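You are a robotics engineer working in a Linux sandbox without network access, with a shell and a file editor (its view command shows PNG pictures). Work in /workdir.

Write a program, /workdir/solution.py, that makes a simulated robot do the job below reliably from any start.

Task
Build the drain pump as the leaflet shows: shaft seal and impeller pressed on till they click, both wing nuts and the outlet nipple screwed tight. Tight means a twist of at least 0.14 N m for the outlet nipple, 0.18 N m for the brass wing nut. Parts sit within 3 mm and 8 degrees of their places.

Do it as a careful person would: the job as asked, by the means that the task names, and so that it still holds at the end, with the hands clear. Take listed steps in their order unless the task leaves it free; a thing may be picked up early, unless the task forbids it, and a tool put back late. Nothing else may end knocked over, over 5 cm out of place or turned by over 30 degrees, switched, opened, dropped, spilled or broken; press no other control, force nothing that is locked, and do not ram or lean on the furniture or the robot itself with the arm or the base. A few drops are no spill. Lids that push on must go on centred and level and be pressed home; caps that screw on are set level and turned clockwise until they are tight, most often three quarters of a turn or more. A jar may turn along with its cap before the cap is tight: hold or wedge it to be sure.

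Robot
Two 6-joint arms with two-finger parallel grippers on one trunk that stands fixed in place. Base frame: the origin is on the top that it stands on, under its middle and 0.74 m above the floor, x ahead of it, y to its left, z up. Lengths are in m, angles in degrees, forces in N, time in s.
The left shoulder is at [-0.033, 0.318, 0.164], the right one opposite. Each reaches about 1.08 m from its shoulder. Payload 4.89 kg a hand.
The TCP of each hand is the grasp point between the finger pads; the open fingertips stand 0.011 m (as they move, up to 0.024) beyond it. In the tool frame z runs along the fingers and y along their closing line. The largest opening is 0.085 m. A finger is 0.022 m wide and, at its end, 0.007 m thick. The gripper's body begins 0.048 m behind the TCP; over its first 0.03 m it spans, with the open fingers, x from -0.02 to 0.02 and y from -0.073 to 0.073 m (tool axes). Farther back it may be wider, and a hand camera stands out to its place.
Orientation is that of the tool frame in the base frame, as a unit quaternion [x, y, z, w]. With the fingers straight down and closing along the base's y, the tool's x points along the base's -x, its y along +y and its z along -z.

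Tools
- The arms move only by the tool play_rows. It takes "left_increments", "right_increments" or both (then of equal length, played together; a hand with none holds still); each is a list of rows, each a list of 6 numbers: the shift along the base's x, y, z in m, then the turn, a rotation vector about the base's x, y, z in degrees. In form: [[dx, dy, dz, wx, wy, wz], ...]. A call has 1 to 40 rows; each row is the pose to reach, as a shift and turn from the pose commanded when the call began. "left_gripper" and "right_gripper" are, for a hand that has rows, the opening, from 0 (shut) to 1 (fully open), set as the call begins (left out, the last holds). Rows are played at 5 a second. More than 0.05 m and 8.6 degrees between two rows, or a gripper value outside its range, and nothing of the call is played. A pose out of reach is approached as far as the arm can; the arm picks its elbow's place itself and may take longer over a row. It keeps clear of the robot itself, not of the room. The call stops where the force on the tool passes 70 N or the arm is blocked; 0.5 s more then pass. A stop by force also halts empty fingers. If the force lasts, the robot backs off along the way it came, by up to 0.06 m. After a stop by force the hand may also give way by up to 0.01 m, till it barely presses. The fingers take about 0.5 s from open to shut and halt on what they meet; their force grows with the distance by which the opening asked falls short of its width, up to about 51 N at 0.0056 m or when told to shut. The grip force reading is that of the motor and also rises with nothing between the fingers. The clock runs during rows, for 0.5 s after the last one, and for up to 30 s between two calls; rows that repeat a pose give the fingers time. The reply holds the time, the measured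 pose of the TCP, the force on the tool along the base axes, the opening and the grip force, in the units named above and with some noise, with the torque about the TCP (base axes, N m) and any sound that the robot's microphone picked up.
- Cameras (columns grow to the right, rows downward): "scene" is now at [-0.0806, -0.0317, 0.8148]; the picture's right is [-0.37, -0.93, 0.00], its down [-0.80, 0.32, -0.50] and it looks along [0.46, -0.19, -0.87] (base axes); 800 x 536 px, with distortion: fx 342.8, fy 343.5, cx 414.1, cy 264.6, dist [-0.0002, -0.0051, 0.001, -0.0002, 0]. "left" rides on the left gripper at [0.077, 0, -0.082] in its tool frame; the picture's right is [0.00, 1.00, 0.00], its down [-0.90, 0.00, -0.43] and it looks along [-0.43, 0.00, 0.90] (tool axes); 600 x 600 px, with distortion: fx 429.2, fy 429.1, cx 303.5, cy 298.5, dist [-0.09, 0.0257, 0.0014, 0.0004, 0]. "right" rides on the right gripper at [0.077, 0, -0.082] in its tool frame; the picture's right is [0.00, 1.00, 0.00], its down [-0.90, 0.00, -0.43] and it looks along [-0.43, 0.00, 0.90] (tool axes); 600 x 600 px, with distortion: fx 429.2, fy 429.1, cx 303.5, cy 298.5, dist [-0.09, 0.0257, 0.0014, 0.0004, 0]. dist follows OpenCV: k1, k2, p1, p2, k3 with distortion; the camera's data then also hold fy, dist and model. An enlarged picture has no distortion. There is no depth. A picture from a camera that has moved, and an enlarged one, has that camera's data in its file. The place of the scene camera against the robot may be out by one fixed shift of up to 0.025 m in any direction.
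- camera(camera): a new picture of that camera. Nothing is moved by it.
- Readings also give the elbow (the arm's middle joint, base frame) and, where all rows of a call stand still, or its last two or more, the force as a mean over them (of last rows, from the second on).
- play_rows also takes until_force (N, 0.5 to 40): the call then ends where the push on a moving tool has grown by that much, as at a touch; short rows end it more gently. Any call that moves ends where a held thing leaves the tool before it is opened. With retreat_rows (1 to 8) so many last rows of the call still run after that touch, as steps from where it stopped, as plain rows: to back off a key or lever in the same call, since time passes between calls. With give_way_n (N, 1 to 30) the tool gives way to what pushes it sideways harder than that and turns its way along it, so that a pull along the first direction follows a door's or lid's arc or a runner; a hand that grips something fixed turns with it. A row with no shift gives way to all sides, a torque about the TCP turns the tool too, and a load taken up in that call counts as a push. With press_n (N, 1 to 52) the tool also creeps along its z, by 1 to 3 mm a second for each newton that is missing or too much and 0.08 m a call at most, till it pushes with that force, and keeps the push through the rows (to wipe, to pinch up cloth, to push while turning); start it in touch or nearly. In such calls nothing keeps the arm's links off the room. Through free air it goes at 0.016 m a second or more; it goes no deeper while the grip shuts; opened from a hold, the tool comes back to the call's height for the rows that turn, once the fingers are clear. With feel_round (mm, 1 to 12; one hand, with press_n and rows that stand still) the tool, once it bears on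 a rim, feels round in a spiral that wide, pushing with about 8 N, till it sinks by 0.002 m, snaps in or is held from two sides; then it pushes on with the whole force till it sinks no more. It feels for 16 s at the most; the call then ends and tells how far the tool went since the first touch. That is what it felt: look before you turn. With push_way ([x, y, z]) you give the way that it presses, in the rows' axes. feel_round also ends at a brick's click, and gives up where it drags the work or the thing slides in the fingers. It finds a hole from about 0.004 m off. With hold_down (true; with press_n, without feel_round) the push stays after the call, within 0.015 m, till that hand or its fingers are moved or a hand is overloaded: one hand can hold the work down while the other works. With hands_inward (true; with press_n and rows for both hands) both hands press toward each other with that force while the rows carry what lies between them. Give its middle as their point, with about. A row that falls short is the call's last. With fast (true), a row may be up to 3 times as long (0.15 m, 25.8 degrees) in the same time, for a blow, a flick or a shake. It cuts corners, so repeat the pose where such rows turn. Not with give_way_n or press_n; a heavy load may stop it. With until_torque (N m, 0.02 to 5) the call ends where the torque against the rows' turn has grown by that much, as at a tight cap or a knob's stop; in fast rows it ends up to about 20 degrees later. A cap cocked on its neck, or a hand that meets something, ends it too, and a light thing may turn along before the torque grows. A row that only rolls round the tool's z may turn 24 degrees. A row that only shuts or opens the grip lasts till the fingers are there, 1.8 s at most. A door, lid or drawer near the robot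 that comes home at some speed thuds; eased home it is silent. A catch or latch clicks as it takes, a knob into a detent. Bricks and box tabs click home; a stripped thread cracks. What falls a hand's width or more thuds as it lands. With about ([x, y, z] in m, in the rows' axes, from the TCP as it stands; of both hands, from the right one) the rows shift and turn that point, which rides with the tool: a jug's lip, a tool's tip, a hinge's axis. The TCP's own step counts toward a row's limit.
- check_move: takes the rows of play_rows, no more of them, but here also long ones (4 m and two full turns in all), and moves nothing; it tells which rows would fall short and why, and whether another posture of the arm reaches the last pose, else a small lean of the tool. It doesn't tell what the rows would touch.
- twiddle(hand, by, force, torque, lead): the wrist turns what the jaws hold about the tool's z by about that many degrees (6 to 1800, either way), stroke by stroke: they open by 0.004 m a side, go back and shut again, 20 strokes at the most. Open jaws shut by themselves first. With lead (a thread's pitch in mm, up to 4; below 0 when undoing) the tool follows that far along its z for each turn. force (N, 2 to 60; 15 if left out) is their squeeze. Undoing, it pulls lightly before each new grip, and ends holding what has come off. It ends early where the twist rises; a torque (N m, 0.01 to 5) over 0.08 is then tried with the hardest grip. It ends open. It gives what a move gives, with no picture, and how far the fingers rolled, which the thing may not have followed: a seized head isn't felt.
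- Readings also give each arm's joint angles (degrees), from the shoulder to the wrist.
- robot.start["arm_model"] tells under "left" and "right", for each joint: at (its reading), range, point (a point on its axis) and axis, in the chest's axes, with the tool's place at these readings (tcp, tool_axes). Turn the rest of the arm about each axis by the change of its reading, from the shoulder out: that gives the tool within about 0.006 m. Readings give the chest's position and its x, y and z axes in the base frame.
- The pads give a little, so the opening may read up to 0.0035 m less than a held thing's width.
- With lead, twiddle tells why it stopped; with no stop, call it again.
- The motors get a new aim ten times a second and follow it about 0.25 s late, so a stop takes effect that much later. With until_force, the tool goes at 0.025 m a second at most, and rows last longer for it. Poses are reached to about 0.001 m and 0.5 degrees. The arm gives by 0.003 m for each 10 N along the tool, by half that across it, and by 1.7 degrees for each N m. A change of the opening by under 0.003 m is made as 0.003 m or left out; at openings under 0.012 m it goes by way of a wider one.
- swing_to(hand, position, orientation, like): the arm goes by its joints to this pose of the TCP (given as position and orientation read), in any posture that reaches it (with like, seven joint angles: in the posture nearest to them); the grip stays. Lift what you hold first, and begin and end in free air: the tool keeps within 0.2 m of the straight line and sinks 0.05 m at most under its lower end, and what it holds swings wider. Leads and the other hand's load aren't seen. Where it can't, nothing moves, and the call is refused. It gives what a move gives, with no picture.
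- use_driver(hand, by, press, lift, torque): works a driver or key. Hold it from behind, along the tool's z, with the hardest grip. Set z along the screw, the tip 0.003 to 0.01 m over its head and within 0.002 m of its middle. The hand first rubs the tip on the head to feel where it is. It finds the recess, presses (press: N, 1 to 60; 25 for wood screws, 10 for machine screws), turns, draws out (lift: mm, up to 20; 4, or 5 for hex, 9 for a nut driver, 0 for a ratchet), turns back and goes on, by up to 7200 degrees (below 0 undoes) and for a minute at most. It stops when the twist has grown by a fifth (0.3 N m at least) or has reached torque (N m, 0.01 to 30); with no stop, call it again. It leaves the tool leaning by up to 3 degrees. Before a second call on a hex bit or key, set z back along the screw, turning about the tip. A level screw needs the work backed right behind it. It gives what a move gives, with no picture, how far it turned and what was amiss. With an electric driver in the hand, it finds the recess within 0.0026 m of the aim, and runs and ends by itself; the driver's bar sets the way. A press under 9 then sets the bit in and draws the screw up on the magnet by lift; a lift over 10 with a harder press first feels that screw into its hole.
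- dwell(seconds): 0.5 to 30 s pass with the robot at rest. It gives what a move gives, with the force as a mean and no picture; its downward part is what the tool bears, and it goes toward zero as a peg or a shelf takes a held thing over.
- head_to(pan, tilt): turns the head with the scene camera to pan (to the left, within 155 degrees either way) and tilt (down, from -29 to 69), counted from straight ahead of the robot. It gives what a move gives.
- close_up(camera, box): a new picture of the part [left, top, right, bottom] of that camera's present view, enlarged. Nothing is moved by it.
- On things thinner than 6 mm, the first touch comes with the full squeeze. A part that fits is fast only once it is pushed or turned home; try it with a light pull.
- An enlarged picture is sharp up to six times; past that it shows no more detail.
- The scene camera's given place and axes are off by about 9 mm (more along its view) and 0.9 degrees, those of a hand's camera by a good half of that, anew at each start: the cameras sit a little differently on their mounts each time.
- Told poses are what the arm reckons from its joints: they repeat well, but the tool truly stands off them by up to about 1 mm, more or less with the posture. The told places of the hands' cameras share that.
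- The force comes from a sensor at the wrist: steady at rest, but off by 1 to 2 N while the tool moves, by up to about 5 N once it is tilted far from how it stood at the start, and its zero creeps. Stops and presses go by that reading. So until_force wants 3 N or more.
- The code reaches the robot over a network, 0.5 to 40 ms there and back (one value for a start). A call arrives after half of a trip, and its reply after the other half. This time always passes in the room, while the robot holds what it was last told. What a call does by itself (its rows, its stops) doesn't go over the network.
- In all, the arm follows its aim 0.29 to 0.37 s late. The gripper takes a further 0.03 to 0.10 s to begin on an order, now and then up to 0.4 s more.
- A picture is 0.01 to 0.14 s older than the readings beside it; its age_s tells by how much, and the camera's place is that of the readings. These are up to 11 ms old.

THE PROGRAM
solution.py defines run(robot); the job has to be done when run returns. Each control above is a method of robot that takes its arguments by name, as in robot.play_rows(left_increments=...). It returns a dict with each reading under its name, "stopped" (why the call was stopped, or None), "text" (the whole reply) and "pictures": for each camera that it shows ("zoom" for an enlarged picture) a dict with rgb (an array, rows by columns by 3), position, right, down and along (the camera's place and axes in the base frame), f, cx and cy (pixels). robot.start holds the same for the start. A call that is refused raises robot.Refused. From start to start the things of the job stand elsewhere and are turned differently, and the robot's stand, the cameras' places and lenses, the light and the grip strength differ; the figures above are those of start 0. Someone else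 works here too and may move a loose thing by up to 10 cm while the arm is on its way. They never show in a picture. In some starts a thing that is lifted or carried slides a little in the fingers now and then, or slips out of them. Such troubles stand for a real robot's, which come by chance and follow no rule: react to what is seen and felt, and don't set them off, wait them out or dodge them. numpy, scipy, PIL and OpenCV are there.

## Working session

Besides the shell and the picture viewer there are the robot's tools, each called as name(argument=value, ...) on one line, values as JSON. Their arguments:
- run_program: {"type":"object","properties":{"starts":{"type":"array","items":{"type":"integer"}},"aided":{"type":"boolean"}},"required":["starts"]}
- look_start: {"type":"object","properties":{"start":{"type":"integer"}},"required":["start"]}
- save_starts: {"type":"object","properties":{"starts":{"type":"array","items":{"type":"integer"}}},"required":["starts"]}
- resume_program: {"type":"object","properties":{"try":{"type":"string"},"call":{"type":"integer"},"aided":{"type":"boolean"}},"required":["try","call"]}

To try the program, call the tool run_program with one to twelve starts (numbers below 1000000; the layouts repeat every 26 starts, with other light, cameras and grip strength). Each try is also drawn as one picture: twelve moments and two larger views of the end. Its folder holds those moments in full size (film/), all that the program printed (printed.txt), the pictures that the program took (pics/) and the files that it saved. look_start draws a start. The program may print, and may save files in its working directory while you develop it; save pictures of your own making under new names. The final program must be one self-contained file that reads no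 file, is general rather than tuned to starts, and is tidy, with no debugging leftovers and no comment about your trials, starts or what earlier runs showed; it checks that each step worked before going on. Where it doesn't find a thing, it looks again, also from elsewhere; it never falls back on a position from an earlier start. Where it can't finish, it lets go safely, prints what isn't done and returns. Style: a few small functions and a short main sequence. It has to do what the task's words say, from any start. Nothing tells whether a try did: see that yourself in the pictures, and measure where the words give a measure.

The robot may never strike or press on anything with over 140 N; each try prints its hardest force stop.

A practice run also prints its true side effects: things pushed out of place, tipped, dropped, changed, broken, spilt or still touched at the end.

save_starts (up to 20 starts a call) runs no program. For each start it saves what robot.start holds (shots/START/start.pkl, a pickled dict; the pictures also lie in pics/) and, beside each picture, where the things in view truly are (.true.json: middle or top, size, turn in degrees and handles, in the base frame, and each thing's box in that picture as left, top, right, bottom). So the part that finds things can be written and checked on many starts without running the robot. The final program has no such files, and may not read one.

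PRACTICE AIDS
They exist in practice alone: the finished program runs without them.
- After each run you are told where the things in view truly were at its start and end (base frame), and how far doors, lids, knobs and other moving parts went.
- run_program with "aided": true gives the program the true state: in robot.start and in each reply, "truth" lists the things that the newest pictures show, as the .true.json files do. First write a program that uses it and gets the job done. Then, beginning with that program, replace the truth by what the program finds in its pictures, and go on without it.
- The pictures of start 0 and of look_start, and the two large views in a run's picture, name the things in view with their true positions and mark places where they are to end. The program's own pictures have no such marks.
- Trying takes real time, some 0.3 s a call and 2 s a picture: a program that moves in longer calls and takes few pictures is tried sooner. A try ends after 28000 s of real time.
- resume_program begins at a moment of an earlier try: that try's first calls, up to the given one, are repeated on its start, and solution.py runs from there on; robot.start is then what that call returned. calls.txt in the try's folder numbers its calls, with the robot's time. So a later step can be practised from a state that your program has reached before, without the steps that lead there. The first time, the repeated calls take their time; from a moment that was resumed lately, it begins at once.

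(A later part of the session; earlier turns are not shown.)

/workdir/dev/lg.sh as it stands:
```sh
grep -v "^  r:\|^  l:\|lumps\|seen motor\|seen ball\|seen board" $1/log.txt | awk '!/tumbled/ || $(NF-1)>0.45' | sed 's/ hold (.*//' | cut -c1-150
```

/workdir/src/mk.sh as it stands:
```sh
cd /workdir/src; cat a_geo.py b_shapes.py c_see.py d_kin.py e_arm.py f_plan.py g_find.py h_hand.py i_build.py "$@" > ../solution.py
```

```bash
cd /workdir && cat src/i_build.py
```

```text
# ---------------------------------------------------------------- putting parts on the pump

SEAL_SEAT, IMPELLER_SEAT, RING_SEAT, HOUSING_SEAT = (0, 0, 71), (0, 0, 83), (0, 0, 65.5), (0, 0, 71.2)
NUT_SEATS, BALL_SEAT, NIPPLE_SEAT = ((-STUD, 0, 102.4), (STUD, 0, 102.4)), (0, OUTLET, 96), (0, OUTLET, 103)
SHAFT_TOP, STUD_TOP, OUTLET_TOP = 93.7, 111, 113.2
ANY_TURN = range(0, 360, 10)


def on_pump(bench, seat, height=None):
    """The pose of a seat (mm in the motor's frame), or of the place at another height over it."""
    return bench.pump.pose @ frame(np.array([*seat[:2], seat[2] if height is None else height]) * MM)


def sees_pump(bench, seat, reach, turns=(0,)):
    """Measures the pump from the builder's hand, most closely round a seat; tells whether it is there."""
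    arm = bench.builder
    views = [bench.look(arm, on_pump(bench, seat)[:3, 3], 0.045), bench.look(arm)]
    for view in views:
        view.screens = [arm.held] if arm.held else []
    return track(views, bench.pump, reach, turns)


def hover(bench, seat, hold, turns, roll=None, width=None):
    """Goes high over a seat, with the wrist near a roll if one is given, and finds the pump; gives the turn taken."""
    arm = bench.builder
    for _ in range(3):
        high = on_pump(bench, seat, bench.pump.shape.height / MM + 15)
        poses = np.array([high @ spin(turn) @ inv(hold) for turn in turns])
        costs = 0 if roll is None else abs(joints_for(arm.hand, poses)[:, 5] - roll) / 10
        plan = choose(bench, arm, [[backed(pose), pose] for pose in poses], costs, width or arm.width, arm.load, [bench.pump])
        if not plan:
            raise Trouble('the hand cannot get over the pump')
        go(bench, plan, plan.poses[-1], width)
        if arm.held:
            check_hold(bench, arm)
        if sees_pump(bench, seat, 0.02, range(-20, 21, 2)):
            return heading(inv(high) @ plan.poses[-1] @ hold)
        lose(bench, bench.pump)
        survey(bench, ['motor'])
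        if not bench.named('motor'):
            bench.things.append(bench.pump)
        bench.pump = bench.named('motor')[0]
    raise Trouble('the pump could not be measured')


def line_up(bench, seat, entry, turns=ANY_TURN, roll=None):
    """Brings the held part level over its seat, just above the height at which it first touches."""
    arm = bench.builder
    turn = spin(hover(bench, seat, arm.hold, turns, roll))
    arm.line(on_pump(bench, seat, entry + 8) @ turn @ inv(arm.hold))
    check_hold(bench, arm, closely=True)
    if not sees_pump(bench, seat, 0.002):
        raise Trouble(f'the {arm.held.name} could not be lined up')
    arm.line(on_pump(bench, seat, entry + 2.5) @ turn @ inv(arm.hold))


def sink(arm, height, force=5):
    """Lowers the held part to rest at a height (mm), feeling round for the hole if it stands on the rim."""
    lower(arm, height * MM, force)
    if arm.held.pose[2, 3] > (height + 6) * MM:
        arm.play(np.zeros((4, 6)), press_n=8, feel_round=3)
        arm.lift(3 * MM)
        lower(arm, height * MM, force)
    if arm.held.pose[2, 3] > (height + 2.5) * MM:
        raise Trouble(f'the {arm.held.name} does not go down to its seat')


def add(bench, part, seat):
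    """Makes a part a piece of the pump; one whose turn is not fixed counts as a plain post."""
    pump, kind, shape = bench.pump, part.kind, part.shape
    if kind.period in (60, 180):
        shape = Shape(solids=[post(shape.radius / MM, 0, shape.height / MM)])
    pump.shape = pump.shape.plus(shape, np.array(seat) * MM)
    pump.kind = pump.kind._replace(shape=pump.shape)
    if part.name in ('impeller', 'housing'):
        skin, *circles = ((radius, height + seat[2]) for radius, height in (kind.skin, *kind.circles))
        pump.kind = pump.kind._replace(circles=circles, skin=skin, tint=kind.tint)


def stand_motor(bench):
    bench.pump = make_handy(bench, 'motor')


def lay_on_shaft(bench, name, seat):
    fetch(bench, name)
    bench.builder.clicks = 0
    line_up(bench, seat, SHAFT_TOP)
    sink(bench.builder, seat[2] + 1)
    add(bench, release(bench.builder), seat)


def press_home(bench, seat, height):
    """Presses on a part of this height (mm) on the shaft, with the fingers astride the shaft, till it clicks."""
    arm, width = bench.builder, 0.009
    tips = inv(rise(fingertips(width)) @ DOWN)
    turn = spin(hover(bench, seat, tips, ANY_TURN, width=width))
    arm.line(on_pump(bench, seat, max(seat[2] + height, SHAFT_TOP) + 6) @ turn @ inv(tips))
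    arm.lift((seat[2] + height - 3) * MM - (arm.pose @ tips)[2, 3], 0.0025, until_force=5)
    for force in (25, 38, 52):
        arm.play(np.zeros((8, 6)), press_n=force)
        if arm.clicks:
            break
    arm.lift(0.04)
    if not arm.clicks:
        raise Trouble('there was no click')


def red_on_seat(bench):
    """The share of the ring's seat that the builder's camera sees as red."""
    seat, shares = on_pump(bench, RING_SEAT), []
    view = bench.look(bench.builder, seat[:3, 3], 0.04)
    view.screens = [bench.pump]
    for radius in (25.4, 28):
        points = carry(seat, rim(radius, 5)[:, :3] * MM)
        red, green, _ = view.colours(points[None])[0].T
        shown = view.shows(points)
        shares.append(np.sum(shown & (2 * np.log(red / green) > 0.4)) / max(shown.sum(), 12))
    return min(shares)


def settle_ring(bench, turn):
    """Centres a ring that hangs askew, from inside and from outside, and presses it down."""
    arm, above = bench.builder, 115
    turn = spin(hover(bench, RING_SEAT, inv(rise(fingertips(0.03)) @ DOWN), (turn, turn + 180), width=0.03))
    for first, then, height in ((12, 35, 97.5), (74, 58.6, 66.5), (50, 50, 69)):
        start = on_pump(bench, RING_SEAT, above) @ turn @ rise(fingertips(then * MM)) @ DOWN
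        arm.line(start, width=first * MM)
        arm.lift((height - above) * MM, 0.005, until_force=6)
        arm.grip(then * MM)
        arm.grip(first * MM)
        arm.line(start)
    arm.lift(0.025, width=0.07)


def lay_ring(bench):
    """Lets the ring down over the impeller, held by its wall with the fingers away from the studs, and settles it."""
    arm = bench.builder
    if not bench.named('ring'):
        hover(bench, RING_SEAT, inv(rise(0.04) @ DOWN), ANY_TURN, width=OPEN)
    if bench.named('ring') or red_on_seat(bench) < 0.1:
        fetch(bench, 'ring')
        level = heading(inv(arm.hold) @ DOWN)
        line_up(bench, RING_SEAT, 103, (-level, 180 - level))
        lower(arm, 0.097, force=4)
        lose(bench, release(arm))
    bench.loose['ring'] = 1
    for turn in (45, 135, 45, 135):
        share = red_on_seat(bench)
        if share > 0.96:
            bench.loose['ring'] = 0
            return add(bench, Thing(KINDS['ring'], frame()), RING_SEAT)
        if share > 0.1:
            settle_ring(bench, turn)
    raise Trouble('the ring does not lie round the boss')


def lay_housing(bench):
    fetch(bench, 'housing')
    line_up(bench, HOUSING_SEAT, STUD_TOP, (0,))
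    sink(bench.builder, HOUSING_SEAT[2], force=10)
    add(bench, release(bench.builder), HOUSING_SEAT)


def lay_ball(bench):
    arm = bench.builder
    fetch(bench, 'ball')
    line_up(bench, BALL_SEAT, OUTLET_TOP)
    lower(arm, (OUTLET_TOP - GRIPS['ball'].tips) * MM, force=4)
    ball = release(arm)
    ball.pose = on_pump(bench, BALL_SEAT, BALL_SEAT[2] + 7)
    if not tinted(bench.look(arm, ball.middle, 0.02), ball):
        raise Trouble('the ball does not lie in the outlet')
    add(bench, ball, BALL_SEAT)


# ---------------------------------------------------------------- screwing

class Thread(NamedTuple):
    """In mm: the heights at which the part first touches and at which it rests on the thread, and the pitch.
    grip is how it is held to be turned."""
    entry: float
    start: float
    pitch: float
    grip: Grip


THREADS = {'nut': Thread(STUD_TOP, 108.5, 1, Grip(11.2, 2.8, 38)),
           'nipple': Thread(OUTLET_TOP + 1, 114, 4, Grip(8, 33.8, 44))}
FIRST_STROKE = 310
SNUG_TWIST, NUT_TWIST, NIPPLE_TWIST = 0.13, 0.26, 0.24


def turning(degrees, step, depth=0.0):
    """Rows that turn the tool clockwise by so much, at a depth under where it stands."""
    angles = np.linspace(0, degrees, int(np.ceil(abs(degrees) / step)) + 1)[1:]
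    return np.c_[np.zeros((len(angles), 2)), 0 * angles - depth, np.zeros((len(angles), 2)), -angles]


def upward_force(arm):
    arm.play(np.zeros((3, 6)))
    return arm.reading('wrist_force')[2]


def start_thread(bench, name, seat):
    """Sets a part on its thread and turns it till a light pull shows that it has caught."""
    arm, thread = bench.builder, THREADS[name]
    fetch(bench, name)
    line_up(bench, seat, thread.entry, roll=-160)
    free = upward_force(arm)
    sink(arm, thread.start)
    stroke = min(FIRST_STROKE, LIMITS[5, 1] - 5 - arm.joints[5])
    rows = turning(stroke, 8.2, 2 * MM)
    rows[:, 2] += rows[:, 5] / 360 * (thread.pitch + 0.7) * MM
    arm.play(np.vstack([(0, 0, -2 * MM, 0, 0, 0), rows]), about=(arm.held.pose - arm.pose)[:3, 3].tolist())
    for _ in range(4):
        arm.lift(2.5 * MM)
        pull = free - upward_force(arm)
        if pull > 3:
            break
    else:
        raise Trouble(f'the {name} did not catch its thread')
    arm.lift(-0.3 * MM * pull)
    part = release(arm)
    part.turned = stroke
    bench.screws[seat] = part
    add(bench, part, seat)


def get_round(bench, seat):
    """Puts the open fingers round the part on a thread, with room for the wrist to turn."""
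    arm, part = bench.builder, bench.screws[seat]
    grip = THREADS[part.name].grip
    turns = heading(inv(bench.pump.pose) @ part.pose) + np.arange(0, 360, part.kind.period or 15)
    turn = hover(bench, seat, inv(grasp(grip)), turns, -110, grip.opening * MM)
    part.pose = on_pump(bench, seat, part.pose[2, 3] / MM) @ spin(turn)
    views = [bench.look(arm, part.middle, 0.03)]
    if not track(views, part, 0.001, range(-36, 37, 3), (0.001, 0.001, 0.0015, 0, 0, 10)):
        raise Trouble(f'the {part.name} is not on its thread')
    turn = heading(inv(bench.pump.pose) @ part.pose) if part.kind.period else turn
    reach_round(arm, part, on_pump(bench, seat, part.pose[2, 3] / MM) @ spin(turn) @ grasp(grip))
    return part


def let_go_of(arm, part):
    grip = THREADS[part.name].grip
    part.pose = arm.pose @ inv(grasp(grip))
    arm.grip(grip.opening * MM)
    arm.lift(0.045)


def run_down(bench, seat, degrees):
    """Spins a part down its thread by half turns, till it has turned so far in all or begins to resist."""
    arm, lean_on = bench.builder, 4 * MM
    part = get_round(bench, seat)
    thread = THREADS[part.name]
    while True:
        by, before = min(degrees - part.turned, 180), arm.pose
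        end = (0, 0, -thread.pitch * MM * by / 360, 0, 0, -by)
        rows = np.vstack([np.zeros((3, 6)), (0, 0, -lean_on, 0, 0, 0), turning(by, 22.5, lean_on), end, end])
        stopped = arm.play(rows, 0, until_torque=0.2)
        part.turned += (heading(before) - heading(arm.pose) + 90) % 360 - 90
        if stopped or part.turned > degrees - 10:
            return let_go_of(arm, part)
        arm.play(np.vstack([np.zeros((3, 6)), turning(-180, 22.5)]), thread.grip.opening * MM)


def tighten(bench, seat, most, target):
    """Turns a part on, by so many degrees at most, leaning on it so that the pump stays; tells whether it is tight."""
    arm, lean_on = bench.builder, 7 * MM
    part = get_round(bench, seat)
    turned, twist = 0, 0.0
    upward_force(arm)
    free = arm.reading('ft_torque')[2]
    arm.grip(0)
    arm.lift(-lean_on)
    while twist < target and turned < most:
        step = np.clip(90 * (target - twist), 4, 20) if turned else 4
        rows = turning(step, 10)
        arm.play(np.vstack([rows, rows[-1], rows[-1]]))
        turned, twist = turned + step, arm.reading('ft_torque')[2] - free
    arm.play([(0, 0, 0, 0, 0, 2 * twist)] * 2)
    arm.lift(lean_on)
    let_go_of(arm, part)
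    return twist >= target


def tighten_nuts(bench):
    """Tightens the nuts by turns, so that the housing stays level: till one is snug, then till both are tight."""
    tight = []
    for seat in NUT_SEATS[::-1] * 8:
        tight.append(tighten(bench, seat, 120, NUT_TWIST if any(tight) else SNUG_TWIST))
        if sum(tight) > 2 and all(tight[-2:]):
            return
    raise Trouble('the wing nuts do not get tight')


def tighten_nipple(bench):
    if not any(tighten(bench, NIPPLE_SEAT, 200, NIPPLE_TWIST) for _ in range(4)):
        raise Trouble('the nipple does not get tight')


# ---------------------------------------------------------------- the job

def raise_hands(bench):
    for arm in (bench.builder, bench.helper):
        wake(arm)


def find_parts(bench):
    """Finds the parts, and notes the area of the table that they and the robot stand on."""
    look_with_head(bench)
    for arm in (bench.builder, bench.helper):
        look_with_hand(bench, arm)
    survey(bench, GRIPS, looks=14)
    survey(bench, ['motor'])
    feet = [thing.balls[thing.balls[:, 2] < 0.02, :2] for thing in bench.things]
    sides = ConvexHull(np.vstack([FEET, *feet])).equations
    bench.ground = GROUND[(GROUND[:, :2] @ sides[:, :2].T + sides[:, 2] < -0.02).all(1)]


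def free_hands(bench):
    """Draws the hands back; what they still hold is set down, what they lost is to be searched for."""
    for arm in (bench.builder, bench.helper):
        if arm.holding:
            set_down(bench, arm)
        arm.line(backed(arm.pose), 0.012)
        if arm.held:
            bench.loose[arm.held.name] += 1
            lose(bench, release(arm))


def recover(bench):
    """Gets ready to try a step again; a pump that is still open is stood ready anew."""
    free_hands(bench)
    if bench.pump and bench.loose['ring']:
        stand_motor(bench)


def withdraw(bench):
    """Ends with the hands empty, if they can be emptied, and high."""
    for _ in range(2):
        with contextlib.suppress(Trouble):
            free_hands(bench)
    for arm in (bench.builder, bench.helper):
        with contextlib.suppress(Trouble):
            arm.lift(max(0.3 - arm.pose[2, 3], 0))


def attempt(bench, step, *details):
    """Does a step, trying again where it goes wrong."""
    for tries in range(12):
        try:
            if tries:
                recover(bench)
            return step(bench, *details)
        except Trouble as trouble:
            last = trouble
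    raise last


STEPS = (('raise the hands', raise_hands),
         ('find the parts', find_parts),
         ('stand the motor ready', stand_motor),
         ('put the seal on', lay_on_shaft, 'seal', SEAL_SEAT),
         ('press the seal home', press_home, SEAL_SEAT, 12),
         ('put the impeller on', lay_on_shaft, 'impeller', IMPELLER_SEAT),
         ('press the impeller home', press_home, IMPELLER_SEAT, 13),
         ('lay the ring round the boss', lay_ring),
         ('put the housing on', lay_housing),
         ('start the first wing nut', start_thread, 'nut', NUT_SEATS[0]),
         ('run the first wing nut down', run_down, NUT_SEATS[0], 1870),
         ('start the second wing nut', start_thread, 'nut', NUT_SEATS[1]),
         ('run the second wing nut down', run_down, NUT_SEATS[1], 1870),
         ('tighten the wing nuts', tighten_nuts),
         ('put the ball in', lay_ball),
         ('start the nipple', start_thread, 'nipple', NIPPLE_SEAT),
         ('run the nipple down', run_down, NIPPLE_SEAT, 800),
         ('tighten the nipple', tighten_nipple))


def run(robot):
    bench, steps = Bench(robot), list(STEPS)
    try:
        while steps:
            attempt(bench, *steps[0][1:])
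            steps.pop(0)
    except (Trouble, robot.Refused) as trouble:
        print(f'Gave up: {trouble}. Not done: {"; ".join(step[0] for step in steps)}.')
    withdraw(bench)
```

```bash
cd /workdir && cat src/e_arm.py src/f_plan.py
```

```text
# ---------------------------------------------------------------- driving an arm

class Arm:
    def __init__(self, robot, hand):
        self.robot, self.hand, self.reply = robot, hand, robot.start
        self.mount, self.calibrated, self.clicks = np.zeros(6), False, 0
        self.held, self.hold, self.asked, self.opening = None, None, OPEN, OPEN
        self.outmost, self.missed = min(self.joints[0], OUTMOST[hand]), []

    def reading(self, name):
        return np.array(self.reply[f'{self.hand}_{name}'])

    @property
    def pose(self):
        return frame(self.reading('position'), Rotation.from_quat(self.reading('orientation')).as_rotvec(degrees=True))

    @property
    def joints(self):
        return np.delete(self.reading('joint angles'), 2)

    @property
    def width(self):
        return float(self.reading('width'))

    @property
    def holding(self):
        """Whether the held thing still keeps the fingers apart."""
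        return self.held is not None and self.width > self.asked + 0.8 * MM

    @property
    def load(self):
        return NOTHING if self.held is None else self.held.at(self.hold).balls

    @property
    def balls(self):
        return body(self.hand, self.joints, self.width, self.load)[0]

    def play(self, rows, width=None, **options):
        """Plays rows; tells why they were stopped, if they were."""
        options[f'{self.hand}_increments'], carried = np.asarray(rows, float).tolist(), self.holding
        if width is not None:
            self.asked = float(np.clip(width, 0, OPEN))
            options[f'{self.hand}_gripper'] = self.asked / OPEN
        self.reply = self.robot.play_rows(**options)
        self.clicks += bool(re.search('heard:.*(snap|click)', self.reply['text']))
        if carried:
            self.held.pose = self.pose @ self.hold
        if carried and not self.holding:
            raise Trouble(f'the {self.held.name} slipped from the fingers')
        return self.reply['stopped']

    def grip(self, width):
        self.play(np.zeros((3, 6)), width)

    def shift(self, row, step=0.02, **options):
        """Goes straight by a shift and turn, in rows of the given length."""
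        count = min(int(max(norm(row[:3]) / step, norm(row[3:]) / 7)) + 1, 39)
        return self.play(np.minimum(np.arange(1, count + 2) / count, 1)[:, None] * row, **options)

    def lift(self, height, step=0.02, **options):
        return self.shift(np.array([0, 0, height, 0, 0, 0]), step, **options)

    def line(self, goal, step=0.02, **options):
        return self.shift(difference(self.pose, goal), step, **options)

    def follow(self, path, width=None):
        """Goes through rows of joint angles that lie close together."""
        tools = links(self.hand, path)[-1]
        steps = np.array([difference(a, b) for a, b in zip(tools, tools[1:])])
        stride = 0.022 if self.held else 0.038
        effort = np.r_[0, np.cumsum(np.max([norm(steps[:, :3], axis=1) / stride, norm(steps[:, 3:], axis=1) / 7,
                                            abs(np.diff(path, axis=0))[:, :3].max(1) / 5], 0))]
        marks = np.linspace(0, effort[-1], int(effort[-1]) + 2)[1:]
        rows = links(self.hand, np.transpose([np.interp([*marks, marks[-1]], effort, angles) for angles in path.T]))[-1]
        for chunk in np.array_split(rows, len(rows) // 24 + 1):
            if self.play(difference(self.pose, chunk), width) or not alike(self.pose, chunk[-1], 0.01, 5):
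                reached = norm(difference(self.pose, rows) / (0.038, 0.038, 0.038, 7, 7, 7), axis=1).argmin()
                self.missed.append(rows[-1])
                self.line(rows[reached])
                self.play(difference(self.pose, rows[reached::-1][:4]))
                raise Trouble(f'the {self.hand} arm was held up on its way')

    def expect(self, goal):
        """Checks that the tool got to a pose, and notes it if not."""
        if not alike(self.pose, goal, 0.004, 3):
            self.missed.append(goal)
            raise Trouble(f'the {self.hand} hand did not get where it should')

    def zoom(self, point=None, radius=None):
        """A picture from the hand's camera, enlarged to a radius round a point if one is given."""
        box = np.array([0, 0, 600, 600])
        if point is not None:
            offset = carry(inv(self.pose), point) - CAMERA
            depth = offset @ SIGHT
            pixel = 300 + 429 * np.array([offset[1], offset @ np.cross(SIGHT, (0, 1, 0))]) / depth
            half = np.clip(429 * radius / depth, 55, 300)
            middle = np.clip(pixel, half, 600 - half)
            box = np.r_[middle - half, middle + half]
        return self.robot.close_up(camera=self.hand, box=[int(b) for b in box])['pictures']['zoom']

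# ---------------------------------------------------------------- keeping clear of everything

TRANSIT, SHOULDER_MARGIN, ROOMY, TIGHT = 0.2, 0.028, 0.03, 0.015
DRAWN_IN, MISS_COST = (0.33, 0.42), 6
CHANCE = np.random.default_rng(0)
HEAD_DOUBT, HAND_DOUBT, CLOSE_DOUBT = 0.05, 0.012, 0.002
GROUND = np.array(list(itertools.product(np.arange(-0.4, 0.9, 0.03), np.arange(-0.9, 0.9, 0.03), [0])))


class Bench:
    """The two arms, the margin that they keep to the robot's own parts, and what is known of the things on the table."""

    def __init__(self, robot):
        self.robot, self.builder, self.helper = robot, Arm(robot, 'right'), Arm(robot, 'left')
        self.things, self.pump, self.screws, self.ground, self.hint = [], None, {}, None, None
        self.loose = {name: kind.count for name, kind in KINDS.items()}
        self.glances, self.margin, self.mistaken, self.lost = np.zeros(len(GROUND)), ROOMY, [], set()

    def other(self, arm):
        return self.helper if arm is self.builder else self.builder

    def named(self, name):
        return [thing for thing in self.things if thing.name == name]

    def in_front(self, points):
        """Which points lie on the stretch of table that the leaflet faces, where the work is laid out."""
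        across, ahead = carry(inv(self.named('leaflet')[0].pose), points).T[:2]
        return (abs(across - 0.05) < 0.58) & (abs(ahead + 0.24) < 0.36) & ((abs(across) > 0.2) | (ahead < -0.11))

    def look(self, arm, point=None, radius=None):
        balls = np.vstack([MAST, arm.balls[:FIRST_WRIST], self.other(arm).balls])
        return View(arm.zoom(point, radius), arm.mount, balls, arm.pose, arm.width)

    def look_at(self, arm, thing, margin):
        view = self.look(arm, thing.middle, thing.shape.radius + margin)
        view.screens = [other for other in self.things if other is not thing]
        return view

    def supposing(self, thing, *moved):
        """The bench as it would be with a thing taken away, or moved."""
        future = copy.copy(self)
        future.things = [other for other in self.things if other is not thing] + list(moved)
        future.loose = {**self.loose, thing.name: len(future.named(thing.name))}
        return future


def offsets(thing, points):
    """How far points lie beside, above and under each of a thing's solids."""
    x, y, half_x, half_y, r, bottom, top = thing.shape.solids.T
    u, v, w = np.moveaxis(carry(inv(thing.pose), points), -1, 0)[..., None]
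    return np.hypot(np.maximum(abs(u - x) - half_x, 0), np.maximum(abs(v - y) - half_y, 0)) - r, w - top, bottom - w


def thing_gaps(thing, balls):
    """The gap between each ball and a thing; only balls as small as a fingertip get under its overhangs."""
    beside, above, under = offsets(thing, balls[..., :3])
    under *= balls[..., 3:] < 0.015
    return np.hypot((beside - thing.doubt).clip(0), np.maximum(above + 2 * MM, under).clip(0)).min(-1) - balls[..., 3]


def surface(things, points):
    """The height of what lies under each point, or just over it: the table or a top of one of the things."""
    tops = [0 * points[..., 2]]
    for beside, above, _ in (offsets(thing, points) for thing in things):
        tops.append(np.where((beside <= 0) & (above > -4 * MM), points[..., 2:] - above, 0).max(-1))
    return np.max(tops, 0)


def ball_gaps(balls, others):
    """The gap between each ball and the nearest of the others."""
    gaps = cdist(balls.reshape(-1, 4)[:, :3], others[:, :3]) - others[:, 3]
    return gaps.min(1).reshape(balls.shape[:-1]) - balls[..., 3]


def leeway(bench, balls, spare=()):
    """The room that each ball of an arm has beyond its margin to the mast, its own arm, the table and the things.

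    The pads and the load may touch the things in spare."""
    index, heights = np.arange(balls.shape[1]), balls[..., 2] - balls[..., 3]
    gaps = ball_gaps(balls, MAST) - np.where(index < FIRST_CAMERA, bench.margin - 0.012, 0.008)
    outer, inner = balls[:, FIRST_WRIST:, None], balls[:, None, :FIRST_ELBOW]
    own = norm(outer[..., :3] - inner[..., :3], axis=3) - outer[..., 3] - inner[..., 3] - bench.margin
    gaps[:, FIRST_WRIST:] = np.minimum(gaps[:, FIRST_WRIST:], own.min(2))
    low = (index >= FIRST_SHOULDER) & ((index < FIRST_PAD) | (index < FIRST_LOAD) & (heights < -MM))
    gaps[low] = np.minimum(gaps, heights)[low]
    margins = np.select([index < FIRST_UPPER, index < FIRST_PAD, index < FIRST_LOAD], [SHOULDER_MARGIN, 0.005, MM], 0.005)
    for thing in bench.things:
        part = slice(FIRST_SHOULDER, FIRST_PAD if thing in spare else None)
        margin = np.maximum(margins[part], 0.016 * (thing.name == 'leaflet'))
        gaps[:, part] = np.minimum(gaps[:, part], thing_gaps(thing, balls[:, part]) - margin)
    return gaps


def between(start, goal):
    return np.linspace(start, goal, int((abs(goal - start) / (1.5, 1.5, 1.5, 3, 3, 5)).max()) + 2)


def shortest(nodes, free):
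    """The shortest way from the first row of joint angles to the second, over others, along free legs; or None."""
    costs, checked = cdist(*[nodes * (1, 1, 1, 0.5, 0.5, 0.5)] * 2, 'chebyshev') + 5, set()
    for _ in range(300):
        lengths, before = dijkstra(costs, indices=1, return_predecessors=True)
        if np.isinf(lengths[0]):
            break
        legs = [(0, before[0])]
        while legs[-1][1] != 1:
            legs.append((legs[-1][1], before[legs[-1][1]]))
        for i, j in sorted(set(legs) - checked):
            if not free(between(nodes[i], nodes[j])).all():
                costs[i, j] = costs[j, i] = np.inf
                break
            checked.add((i, j))
        else:
            return np.vstack([between(nodes[i], nodes[j]) for i, j in legs])
    return None


def clearance(bench, arm, joints, width):
    """For rows of joint angles: the leeway of each ball, also to the other arm, and the wrist's to the arm's foot."""
    balls = body(arm.hand, joints, width, arm.load)
    gaps = np.minimum(leeway(bench, balls), ball_gaps(balls, bench.other(arm).balls) - ROOMY)
    side, _, link, _, wrist, _ = links(arm.hand, joints)
    ahead = HANDED[arm.hand] * dot(wrist + WRIST * link - SHOULDER[arm.hand], np.cross(side, UP))
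    return np.c_[gaps, ahead - 0.125]


def route(bench, arm, start, goal, width):
    """Rows of joint angles from a start to a goal, at transit height or above (with a load, little above), all clear."""
    def room(joints, ceiling):
        heights = links(arm.hand, joints)[-1][:, 2, 3]
        return np.c_[clearance(bench, arm, joints, width), heights - TRANSIT + 0.01, ceiling - heights]

    ends = links(arm.hand, [start, goal])[-1]
    raised = joints_for(arm.hand, [rise(up) @ end for end in ends for up in (0.07, 0.15, 0.23)])
    sideways = joints_for(arm.hand, [frame(shift) @ tool for tool in links(arm.hand, np.linspace(start, goal, 5)[1:-1])[-1]
                                     for shift in rim(4, 0)[::2, :3] * 0.015])
    places = (0.27, 0.3), (0.3, 0.42), (0.38, 0.25), (0.45, 0.42), (0.55, 0.3), (0.65, 0.42), (0.28, 0.21), (0.5, 0.21)
    upright_ones = [posture(turn, roll, *place) for turn in (start[0], goal[0]) for roll in (start[5], goal[5])
                    for place in places]
    tiers = [(0, 0.02, 0.29), (12, 0.015, 0.29), (0, 0.02, 9), (12, 0.015, 9), (12, 0.005, 9), (30, 0, 9)]
    for count, spare, ceiling in tiers[0 if arm.held else 2:]:
        at_ends = room([start, goal], ceiling).min(0)
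        least = np.minimum(at_ends - 4 * MM, spare).clip(np.minimum(at_ends, 0)) - MM
        scattered = np.repeat([start, goal], count, 0) + CHANCE.normal(0, (12, 15, 15, 20, 15, 25), (2 * count, 6))
        nodes = np.vstack([start, goal, raised, upright_ones, sideways[:2 * count], np.clip(scattered, *LIMITS.T)])
        path = shortest(nodes[(room(nodes, ceiling) > least).all(1)], lambda joints: room(joints, ceiling) > least)
        if path is not None:
            return path
    arm.missed.append(ends[1])
    raise Trouble(f'the {arm.hand} arm has no free way')


def kept_low(bench, arm, path):
    """A loaded arm's path, let down along the fingers as far as there is room, also over things not yet found."""
    tools, depths, free = links(arm.hand, path)[-1], np.zeros(len(path)), np.ones(len(path), bool)
    unfound = [KINDS[name].shape.height for name, count in bench.loose.items() if len(bench.named(name)) < count]
    lowest = np.min(tools[:, 2, :3] @ arm.load[:, :3].T, 1) + tools[:, 2, 3]
    least = np.minimum(clearance(bench, arm, path, arm.width) - 4 * MM, 0.01)
    for level in np.arange(0.018 + max([0.007, *unfound]), lowest.max(), 0.012)[::-1]:
        deeper = np.maximum(lowest - level, 0) / -tools[:, 2, 2]
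        joints = joints_for(arm.hand, tools @ [rise(depth) for depth in deeper])
        free &= (clearance(bench, arm, joints, arm.width) > least).all(1)
        depths[free] = deeper[free]
    index = np.arange(len(path))
    depths = (depths + 0.014 * np.maximum(abs(index - index[:, None]) - 1, 0)).min(1)
    joints = joints_for(arm.hand, tools @ [rise(depth) for depth in depths])
    return np.where(np.isnan(joints), path, joints)


def backed(pose, height=TRANSIT):
    """A tool pose drawn back along the fingers till it is at least so high."""
    return pose @ rise(max(height - pose[2, 3], 0) / pose[2, 2])


def go_straight(arm, goal, width=None):
    if (width or not alike(arm.pose, goal, 2 * MM, 1)) and arm.line(goal, 0.025, width=width):
        raise Trouble(f'the {arm.hand} hand met something')


def travel(bench, arm, goal, width=None):
    """Takes the tool to a pose: back along the fingers, across, and in along the fingers."""
    step = difference(arm.pose, goal)
    if norm(step[:2]) < 0.02 and norm(step[3:]) < 20 and not abs(joints_for(arm.hand, goal)[0, 5] - arm.joints[5]) > 30:
        go_straight(arm, goal, width)
        return arm.expect(goal)
    start, end = joints_for(arm.hand, [backed(arm.pose), backed(goal)])
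    if not arm.held or np.isnan(start).any():
        go_straight(arm, backed(arm.pose))
        start = arm.joints
    path = route(bench, arm, start, end, width or arm.width)
    path = kept_low(bench, arm, path) if arm.held else path
    first, last = links(arm.hand, path[[0, -1]])[-1]
    if arm.held:
        go_straight(arm, first)
    way_in = joints_for(arm.hand, [displaced(last, part * difference(last, goal)) for part in np.linspace(0, 1, 21)])
    arm.follow(np.vstack([path, way_in]), width)
    arm.expect(goal)


def turn_range(bench, arm):
    """How far an arm may turn on its foot. Its shoulder, which sweeps low, keeps off the tall things; the builder's
    stands still till the motor is located, and the helper turns outward only where it stays over the work's table."""
    now = arm.joints[0]
    if arm is bench.builder and bench.loose['motor'] > sum(thing.doubt < HEAD_DOUBT for thing in bench.named('motor')):
        return now - 2, now + 2
    turns = now + np.arange(-330, 331, 2)
    balls = body(arm.hand, posture(0, 0, *DRAWN_IN) + np.outer(turns, np.eye(6)[0]))
    blocked = abs(turns) > LIMITS[0, 1]
    if arm is bench.helper:
        blocked |= (abs(turns - 20) > 110) | (turns < arm.outmost) & ~bench.in_front(balls[:, FIRST_UPPER - 1, :3])
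    for thing in bench.named('motor') + bench.named('leaflet'):
        gaps = thing_gaps(thing, balls[:, FIRST_SHOULDER:FIRST_UPPER]).min(1)
        blocked |= gaps < min(SHOULDER_MARGIN, gaps[len(turns) // 2])
    return turns[blocked & (turns < now)].max() + 2, turns[blocked & (turns > now)].min() - 2


def sweep(arm, joints):
    """The balls of an arm on its direct way to some joint angles."""
    return body(arm.hand, np.linspace(arm.joints, joints, 12))


def waiting_places(bench, arm):
    """Joint angles at which an arm may wait, with their costs: as it stands, or drawn in and turned aside."""
    now, (low, high), others = arm.joints[0], turn_range(bench, arm), bench.other(arm).balls
    turns = np.unique(np.clip(np.r_[now, -150:151:15], low, high))
    joints = np.array([posture(turn, 0, *DRAWN_IN) for turn in turns])
    balls = body(arm.hand, joints, arm.width, arm.load)
    clear = leeway(bench, balls)[:, FIRST_UPPER + 2:].min(1) > 0
    clear &= ball_gaps(balls, others).min(1) > ROOMY
    cut_off = [ball_gaps(sweep(arm, place), others).min() < TIGHT for place in joints]
    missed = sum(alike(pose, links(arm.hand, joints)[-1], 0.05, 20) for pose in arm.missed)
    costs = 0.3 + abs(turns - now) / 300 + 0.8 * np.array(cut_off) + 3 * missed
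    places = [(0.0, arm.joints), *zip(costs[clear], joints[clear])]
    return [(cost + max(arm.outmost - place[0], 0) / 40, place) for cost, place in places]


class Plan(NamedTuple):
    cost: float
    arm: Arm
    poses: np.ndarray
    wait: np.ndarray
    grip: tuple = None


def choose(bench, arm, options, costs=0, width=OPEN, load=NOTHING, spare=()):
    """The cheapest option (a row of tool poses) that an arm can take, with the other arm's waiting place; or None."""
    options, other = np.array(options), bench.other(arm)
    joints = joints_for(arm.hand, options).reshape(len(options), -1, 6)
    costs = costs + (abs(joints[:, 0] - arm.joints) / (200, 200, 200, 400, 400, 400)).max(1) + 0 * joints.sum((1, 2))
    costs += MISS_COST * sum(alike(pose, options[:, -1], 0.1, 20) for pose in arm.missed)
    low, high = turn_range(bench, arm)
    costs[((joints[..., 0] < low) | (joints[..., 0] > high)).any(1)] = np.nan
    order, places = np.argsort(costs)[:np.isfinite(costs).sum()], None
    for batch in (order[k:k + 36] for k in range(0, len(order), 36)):
        balls = body(arm.hand, joints[batch].reshape(-1, 6), width, load)
        room = leeway(bench, balls, spare).reshape(len(batch), -1).min(1)
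        if room.max() < 0:
            continue
        batch, balls, room = batch[room >= 0], balls.reshape(len(batch), -1, 4)[room >= 0], room[room >= 0]
        places, plans = places or waiting_places(bench, other), []
        for cost, wait in places:
            there = body(other.hand, wait, other.width, other.load)[0]
            inner, outer = (ball_gaps(balls, part).min(1) - bench.margin for part in np.split(there, [FIRST_UPPER + 4]))
            tight = np.interp(np.minimum(room, inner), (0, 0.015, 0.06), (1.2, 0.3, 0)) + 8 * np.maximum(0.15 - outer, 0)
            totals = np.where(np.minimum(inner, outer) > 0, costs[batch] + cost + tight, np.inf)
            index = batch[totals.argmin()]
            in_the_way = ball_gaps(sweep(arm, joints[index, 0]), there).min() < TIGHT
            plans.append(Plan(totals.min() + 0.8 * in_the_way, arm, options[index], wait))
        best = min(plans, key=lambda plan: plan.cost)
        if np.isfinite(best.cost):
            return best
    return None


def wait_at(bench, arm, joints):
    if abs(joints - arm.joints).max() > 1:
        travel(bench, arm, links(arm.hand, joints)[-1][0])


def make_way(bench, plan):
    """Sends the other arm to the plan's waiting place; if it cannot get by, the plan's own arm steps aside first."""
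    arm, other = plan.arm, bench.other(plan.arm)
    try:
        wait_at(bench, other, plan.wait)
    except Trouble:
        passing = sweep(other, plan.wait).reshape(-1, 4)
        _, aside = min(waiting_places(bench, arm),
                       key=lambda place: place[0] - 100 * min(ball_gaps(body(arm.hand, place[1]), passing).min(), 0.06))
        wait_at(bench, arm, aside)
        wait_at(bench, other, plan.wait)


def wake(arm):
    """Lifts a hand over everything, and unfolds an arm that stands bent over backward."""
    if arm.lift(0.39 - arm.pose[2, 3]):
        raise Trouble(f'the {arm.hand} hand could not rise')
    if not abs(joints_for(arm.hand, arm.pose)[0] - arm.joints).max() < 5:
        joints = posture(arm.joints[0], arm.joints[5], 0.25, 0.42)
        pose = links(arm.hand, joints)[-1][0]
        arm.reply = arm.robot.swing_to(hand=arm.hand, position=pose[:3, 3].tolist(), like=np.insert(joints, 2, 0).tolist(),
                                       orientation=Rotation.from_matrix(pose[:3, :3]).as_quat().tolist())
```

```bash
cd /workdir && cat > src/z.py <<'EOF'
RESUME=('040_start66',11)
SCENES=[('nut',('table',2,0,60,30),50),('nut',('table',2,0,110,30),30),('nut',('table',0,0,40,30),44),('nut',('pump',52,35,110,0),0)]
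EOF
cat dev/stage.py >> src/z.py && sh src/mk.sh x_dbg.py y.py z.py && python3 -c "import ast;ast.parse(open('solution.py').read())" && cat src/y.py | sed -n 1,110p; cat dev/fks.sh
```

```text
import os,sys
RESUME=None
VERBOSE=True
def _wrap(name,show):
    f=globals()[name]
    def g(*a,**k):
        o=f(*a,**k); s=show(o,*a,**k)
        if s: print(s)
        return o
    globals()[name]=g
_S={'n':0}
def _shot(view,*things,tag=''):
    _S['n']+=1; n='o%03d_%s'%(_S['n'],tag); overlay(view,*things,name=n)
    pickle.dump(([dict({k:x for k,x in v.__dict__.items() if k not in('rgb','tones','fields','screens')},screens=[_flat(t,{}) for t in v.screens]) for v in _S['fit'][0]],_flat(things[0],{})),open(n+'.pkl','wb')); return n
_look=Bench.look
def look(self,*a):
    v=_look(self,*a); v.call=self.robot.n-_S.get('base',0); _S['view']=v; return v
Bench.look=look
_fit=fit
def fit(views,thing,*a,**k):
    o=_fit(views,thing,*a,**k); _S['share']=o; _S['fit']=(views,thing.at(thing.pose)); return o
def _last(tag):
    v,t=_S['fit']; return '%s share %.2f %s'%(P(t.pose),_S['share'],_shot(v[0] if tag=='pump' else v[-1],t,tag=tag))
def _accepted(o,thing,twin,needs=0):
    v=_S['fit'][0]; _S['fit']=(v,twin); _S['share']=twin.score
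    return '   track %s %s %s'%(thing.name,o,_last('pump' if len(v)==2 and thing.name=='motor' else thing.name))
_wrap('accept',_accepted)
_wrap('measure_hold',lambda o,b,arm:'   holds %s %s %s hold %s'%(arm.held.name,o,_last('held'),P(inv(arm.hold)@DOWN)))
def _red(o,b):
    _S['fit']=([_S['view']],Thing(KINDS['ring'],on_pump(b,RING_SEAT))); _S['share']=o; return '   red '+_last('red')
_wrap('red_on_seat',_red)
_wrap('align',lambda o,views,thing:'   align %s %d views %s mount %s'%(thing.name,len(views),_last('cal'),np.round(views[0].mount*[1e3,1e3,1e3,1,1,1],2)))
def _tumbled(o,view,kind,point):
    _S['fit']=([view],o); _S['share']=o.score; return '   tumbled %s at %s %s'%(kind.name,np.round(point*1000),_last('tum'))
_wrap('tumbled',_tumbled)
_wrap('resting_places',lambda o,b,v,kind:'   lumps %s call %d: %s'%(kind.name,v.call,np.round(np.array(o)*1000).astype(int).tolist()[:10]))
_play=Arm.play
def play(self,rows,width=None,**o):
    try: r=_play(self,rows,width,**o)
    except Trouble: say(self,'SLIP'); raise
    st=[f.name for f in traceback.extract_stack()[:-1] if f.name not in('shift','line','lift','play','g','<lambda>','<genexpr>')]
    if r or st[-1] not in ('grip','upward_force','follow','go_straight') or self.held and not self.holding: say(self,self.hand[0]+':'+st[-1][:9])
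    return r
Arm.play=play
_attempt=attempt
_wrap('enter',lambda o,b,t:'   seen %s %s doubt %.3f score %.2f'%(t.name,P(t.pose),t.doubt,t.score) if t.name=='motor' or t.doubt<.02 and _S.get('k',0)>1 else None)
_expect=Arm.expect
def expect(self,goal):
    try: _expect(self,goal)
    except Trouble: print('   MISS',P(goal),self.joints,self.reply['text'][:420]); raise
Arm.expect=expect
def _state(bench):
    d=dict(bench.__dict__); d.pop('robot'); d['builder'],d['helper']=({k:v for k,v in a.__dict__.items() if k!='robot'} for a in (bench.builder,bench.helper))
    for a in ('builder','helper'): d[a]['reply']={k:v for k,v in d[a]['reply'].items() if k!='pictures'}
    return d
class _Pk(pickle.Pickler):
    def persistent_id(s,o): return o.__name__ if isinstance(o,type) and o in (Thing,Shape,Kind) else None
    def reducer_override(s,o): return NotImplemented
def _flat(o,memo):
    if id(o) in memo: return memo[id(o)]
    if isinstance(o,Kind): return ('@Kind',[_flat(x,memo) for x in o])
    if isinstance(o,(Thing,Shape)):
        memo[id(o)]=r=['@'+type(o).__name__,{}]; r[1].update({k:_flat(v,memo) for k,v in o.__dict__.items()}); return r
    if isinstance(o,dict): return {k:_flat(v,memo) for k,v in o.items()}
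    if isinstance(o,list): return [_flat(v,memo) for v in o]
    return o
def _unflat(o,memo):
    if id(o) in memo: return memo[id(o)]
    if isinstance(o,tuple) and len(o)==2 and isinstance(o[0],str) and o[0]=='@Kind':
        v=[_unflat(x,memo) for x in o[1]]; k=KINDS[v[0]]
        if len(v[1].edges)==len(k.shape.edges) and len(v[1].solids)==len(k.shape.solids): return k
        return k._replace(shape=v[1],circles=v[3],skin=v[4],tint=GREY if tuple(v[5])==GREY else v[5])
    if isinstance(o,list) and o and isinstance(o[0],str) and o[0][:1]=='@':
        memo[id(o)]=r=object.__new__({'@Thing':Thing,'@Shape':Shape}[o[0]]); r.__dict__.update({k:_unflat(v,memo) for k,v in o[1].items()}); return r
    if isinstance(o,dict): return {k:_unflat(v,memo) for k,v in o.items()}
    if isinstance(o,list): return [_unflat(v,memo) for v in o]
    return o
def attempt(bench,step,*d):
    k=_S['k']=_S.get('k',-1)+1
    if RESUME and k<RESUME[1]: return
    if RESUME and k==RESUME[1]:
        import glob
        s=_unflat(pickle.load(open(glob.glob('/workdir/runs/%s*/state%02d.pkl'%RESUME)[0],'rb')),{}); bench.robot.n=s.pop('n')
        for a in ('builder','helper'): getattr(bench,a).__dict__.update(s.pop(a))
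        bench.__dict__.update(s); bench.lost|=s.get('dropped',set())
        for t in bench.things:
            if t is not bench.pump: t.kind=KINDS[t.name]; t.shape=t.kind.shape
    else:
        if k: bench.builder.play(np.zeros((1,6)))
        pickle.dump(_flat(dict(_state(bench),n=bench.robot.n),{}),open('state%02d.pkl'%k,'wb'))
    print('STEP %d %s call %d t=%.0f cpu=%.0f'%(k,STEPS[k][0],bench.robot.n,bench.robot.t,time.process_time()))
    def w(bench,*d):
        try: return step(bench,*d)
        except Trouble as e:
            _S.setdefault('troubles',[]).append('%d:%s'%(k,e)); print('TROUBLE',e,[f.name for f in traceback.extract_tb(e.__traceback__)][1:]); raise
    _attempt(bench,w,*d)
    if k==1: inventory(bench)
_run=run
def run(robot):
    robot=Spy(robot); out=sys.stdout; sys.stdout=open('log.txt','w',buffering=1)
    try: _run(robot)
    except Exception: _S.setdefault('troubles',[]).append('CRASH '+traceback.format_exc()[-700:]); traceback.print_exc(file=sys.stdout)
    sys.stdout=out
    print(*[l.strip()[:200] for l in open('log.txt') if l.startswith('Gave')],'END t=%.0f pics=%d cpu=%.0f'%(robot.t,robot.pics,time.process_time()),_S.get('troubles',''))
cd /workdir; sh dev/fk.sh "$@" > fake/all.txt 2>&1
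python3 - <<'P'
import re
t=open('/workdir/fake/all.txt').read()
for b in re.split(r'(?m)^(?=L\d+ )',t)[1:]:
    h=b.split('\n')[0]; print(' '.join(h.split()[:4]),h[h.rfind('} {')+2:],'|',' '.join('%s:%s%s'%(n,a[0],x) for n,a,x in re.findall(r'take (\w+) by (\w+) tilt (\d+)',b)),'|',*sorted(set(re.findall(r'(?:TROUBLE|Gave|CRASH)[^;\n]{0,70}',b))), b[-300:] if 'CRASH' in b else '')
P
```

resume_program(try="040_start66", call=238)

```text
start 66: the program ran to its end; ended at 684 s after 204 calls; force stops 0; side effects: none; picture: runs/049_start66/film.png
truly, at the start (base frame, m): drain pump motor middle [0.379, -0.487, 0.056], turned -21.0 degrees; sealing ring middle [0.087, -0.075, 0.022], turned -63.0 degrees; pump housing middle [0.706, -0.511, 0.029], turned 172.0 degrees; shaft seal middle [0.23, -0.141, 0.006], turned 83.0 degrees; impeller middle [0.278, -0.351, 0.007], turned 1.0 degrees; brass wing nut middle [0.336, -0.316, 0.009], turned 177.0 degrees; brass wing nut middle [0.433, -0.71, 0.009], turned 122.0 degrees; outlet nipple middle [0.544, -0.532, 0.02], turned 144.0 degrees; leaflet middle [0.491, -0.151, 0.133], turned -44.0 degrees
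truly, at the end (base frame, m): drain pump motor middle [0.377, -0.486, 0.056], turned -21.0 degrees; sealing ring middle [0.377, -0.486, 0.069], turned 59.0 degrees; pump housing middle [0.369, -0.506, 0.1], turned -21.0 degrees; brass wing nut middle [0.328, -0.467, 0.113], turned -112.0 degrees; brass wing nut middle [0.56, -0.421, 0.009], turned 100.0 degrees; outlet nipple middle [0.544, -0.532, 0.02], turned 144.0 degrees; leaflet middle [0.491, -0.151, 0.133], turned -44.0 degrees
END t=684 pics=58 cpu=51 ['nut ok4', 'nut ok0', 'nut ok0', 'nut ok0']
```

```bash
cd /workdir && sh dev/lg.sh runs/049_start66 | grep -v "seen nipple\|tumbled" | cut -c1-220 | head -120
```

```text
STEP 11 stage call 238 t=0 cpu=0
SCENE nut ('table', 2, 0, 60, 30) 50 call 238 t=0
   track nut True (432.9 -709.1 0.0 | 122.5 lean 0.0) share 0.85 o001_nut
   track nut True (432.9 -709.2 0.0 | 122.3 lean 0.0) share 0.84 o002_nut
   holds nut True (432.9 -709.3 24.9 | 122.0 lean 0.0) share 0.83 o003_held
DROP at (500.5 -659.4 60.2 | 2.1 lean 50.3)
  SLIP      #251 t=376 (501.1 -680.3 76.9 | 2.1 lean 129.8) w=27.5 g=0 F=[ 0.9  1.4 -0.1] T=[-0.13  0.1   0.1 ]  
   track nut True (498.8 -671.1 7.6 | 17.6 lean 91.4) share 0.78 o005_nut
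   seen nut (498.8 -671.1 7.6 | 17.6 lean 91.4) doubt 0.012 score 0.75
   track nipple False (543.3 -531.0 0.0 | 0.0 lean 0.0) share 0.00 o006_nipple
   track nut True (499.1 -671.3 7.6 | 18.1 lean 91.8) share 0.74 o007_nut
   track nut True (499.3 -671.5 7.4 | 17.7 lean 90.6) share 0.72 o008_nut
TROUBLE the fingers missed the nut ['_again', 'fetch', 'make_handy', 'relocate', 'take', 'close_on']
   track nipple False (543.3 -531.0 0.0 | 0.0 lean 0.0) share 0.00 o009_nipple
   track nut False (515.3 -657.6 0.0 | 132.2 lean 0.0) share 0.42 o010_nut
TROUBLE the nut was not where it had been seen ['_again', 'fetch', 'make_handy', 'relocate', 'take', 'look_over', 'inspect']
   seen nut (515.1 -654.7 0.0 | 114.3 lean 0.0) doubt 0.012 score 0.50
   track nipple False (543.3 -531.0 0.0 | 0.0 lean 0.0) share 0.00 o011_nipple
   track nut False (517.7 -655.2 6.4 | 117.4 lean 0.0) share 0.36 o012_nut
TROUBLE the nut was not where it had been seen ['_again', 'fetch', 'take', 'look_over', 'inspect']
   track nut True (513.2 -656.3 12.2 | 132.8 lean 126.8) share 0.79 o014_nut
   seen nut (513.2 -656.3 12.2 | 132.8 lean 126.8) doubt 0.012 score 0.75
   track nipple True (544.1 -531.0 0.0 | -5.0 lean 0.0) share 0.89 o015_nipple
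   track nut True (513.5 -656.4 12.6 | 129.4 lean 125.9) share 0.73 o016_nut
   track nut True (513.9 -656.3 12.5 | 129.9 lean 125.9) share 0.73 o017_nut
   holds nut True (514.3 -656.5 37.8 | 130.6 lean 128.4) share 0.76 o018_held
   holds nut True (499.7 -659.7 31.4 | 156.3 lean 90.6) share 0.82 o019_held
   track nut True (502.5 -661.4 7.5 | 157.7 lean 91.3) share 0.79 o020_nut
   track nut True (502.5 -661.2 7.5 | 156.2 lean 90.7) share 0.72 o021_nut
TROUBLE the fingers missed the nut ['_again', 'fetch', 'make_handy', 'relocate', 'take', 'close_on']
   track nut True (498.1 -669.0 0.0 | -114.4 lean 0.0) share 0.76 o022_nut
   track nut True (498.3 -669.0 0.0 | -113.6 lean 0.0) share 0.79 o023_nut
   holds nut True (498.2 -668.6 26.0 | -113.3 lean 0.0) share 0.95 o024_held
   holds nut True (500.1 -660.7 26.5 | -113.4 lean 0.0) share 0.96 o025_held
   track nut True (499.7 -659.3 0.0 | -113.2 lean 0.0) share 0.82 o026_nut
   track nut True (499.7 -659.4 0.0 | -113.2 lean 0.0) share 0.77 o027_nut
   holds nut True (499.4 -659.6 24.8 | -113.9 lean 0.0) share 0.91 o028_held
RECOVERED nut t=549
SCENE nut ('table', 2, 0, 110, 30) 30 call 356 t=549
DROP at (499.4 -630.2 109.6 | -84.1 lean 29.9)
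  SLIP      #358 t=554 (486.6 -631.3 131.8 | 96.5 lean 30.0) w=27.5 g=0 F=[-0.3  0.8 -1.2] T=[-0.08 -0.14 -0.06]  heard: thud
   seen nut (627.4 -640.6 0.0 | 23.8 lean 0.0) doubt 0.012 score 0.70
   track nut True (627.3 -640.1 0.0 | 25.1 lean 0.0) share 0.81 o029_nut
   track nut True (627.4 -640.2 0.0 | 24.9 lean 0.0) share 0.82 o030_nut
   holds nut True (628.1 -640.0 25.0 | 24.7 lean 0.0) share 0.87 o031_held
RECOVERED nut t=576
SCENE nut ('table', 0, 0, 40, 30) 44 call 374 t=576
DROP at (619.7 -600.0 39.9 | -35.4 lean 43.7)
  SLIP      #376 t=582 (609.4 -614.7 59.0 | 145.0 lean 136.3) w=27.5 g=0 F=[0.6 1.3 0. ] T=[-0.15  0.07 -0.03]  
   seen nut (614.8 -608.2 0.0 | 144.9 lean 0.0) doubt 0.012 score 0.68
   track nut True (614.9 -608.1 0.0 | 145.5 lean 0.0) share 0.91 o032_nut
   track nut True (614.9 -608.2 0.0 | 145.5 lean 0.0) share 0.83 o033_nut
   holds nut True (614.5 -608.4 25.9 | 145.8 lean 0.0) share 0.90 o034_held
RECOVERED nut t=608
SCENE nut ('pump', 52, 35, 110, 0) 0 call 392 t=608
DROP at (438.7 -472.8 109.5 | 158.6 lean 0.2)
  SLIP      #394 t=613 (438.9 -472.9 135.3 | 158.4 lean 0.4) w=27.5 g=0 F=[ 0.4 -0.3  0. ] T=[0.04 0.05 0.  ]  heard: thud
   track nut True (440.0 -473.8 6.0 | -1.2 lean 0.0) share 0.68 o036_nut
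   seen nut (440.0 -473.8 6.0 | -1.2 lean 0.0) doubt 0.012 score 0.61
   track nut True (438.4 -472.9 6.0 | 158.8 lean 0.0) share 0.85 o037_nut
   track nut True (438.7 -472.9 6.0 | 159.0 lean 0.0) share 0.80 o038_nut
   holds nut True (454.9 -478.9 23.6 | 159.2 lean 2.2) share 0.84 o039_held
   holds nut True (559.5 -420.5 26.8 | 98.8 lean 0.0) share 0.84 o040_held
   track nut True (560.0 -419.1 0.0 | 99.6 lean 0.0) share 0.90 o041_nut
   track nut True (560.1 -419.2 0.0 | 99.6 lean 0.0) share 0.76 o042_nut
   holds nut True (559.8 -419.1 25.2 | 99.1 lean 0.0) share 0.95 o043_held
RECOVERED nut t=668
   holds nut True (559.8 -418.9 25.4 | 99.3 lean 0.0) share 0.91 o044_held
```

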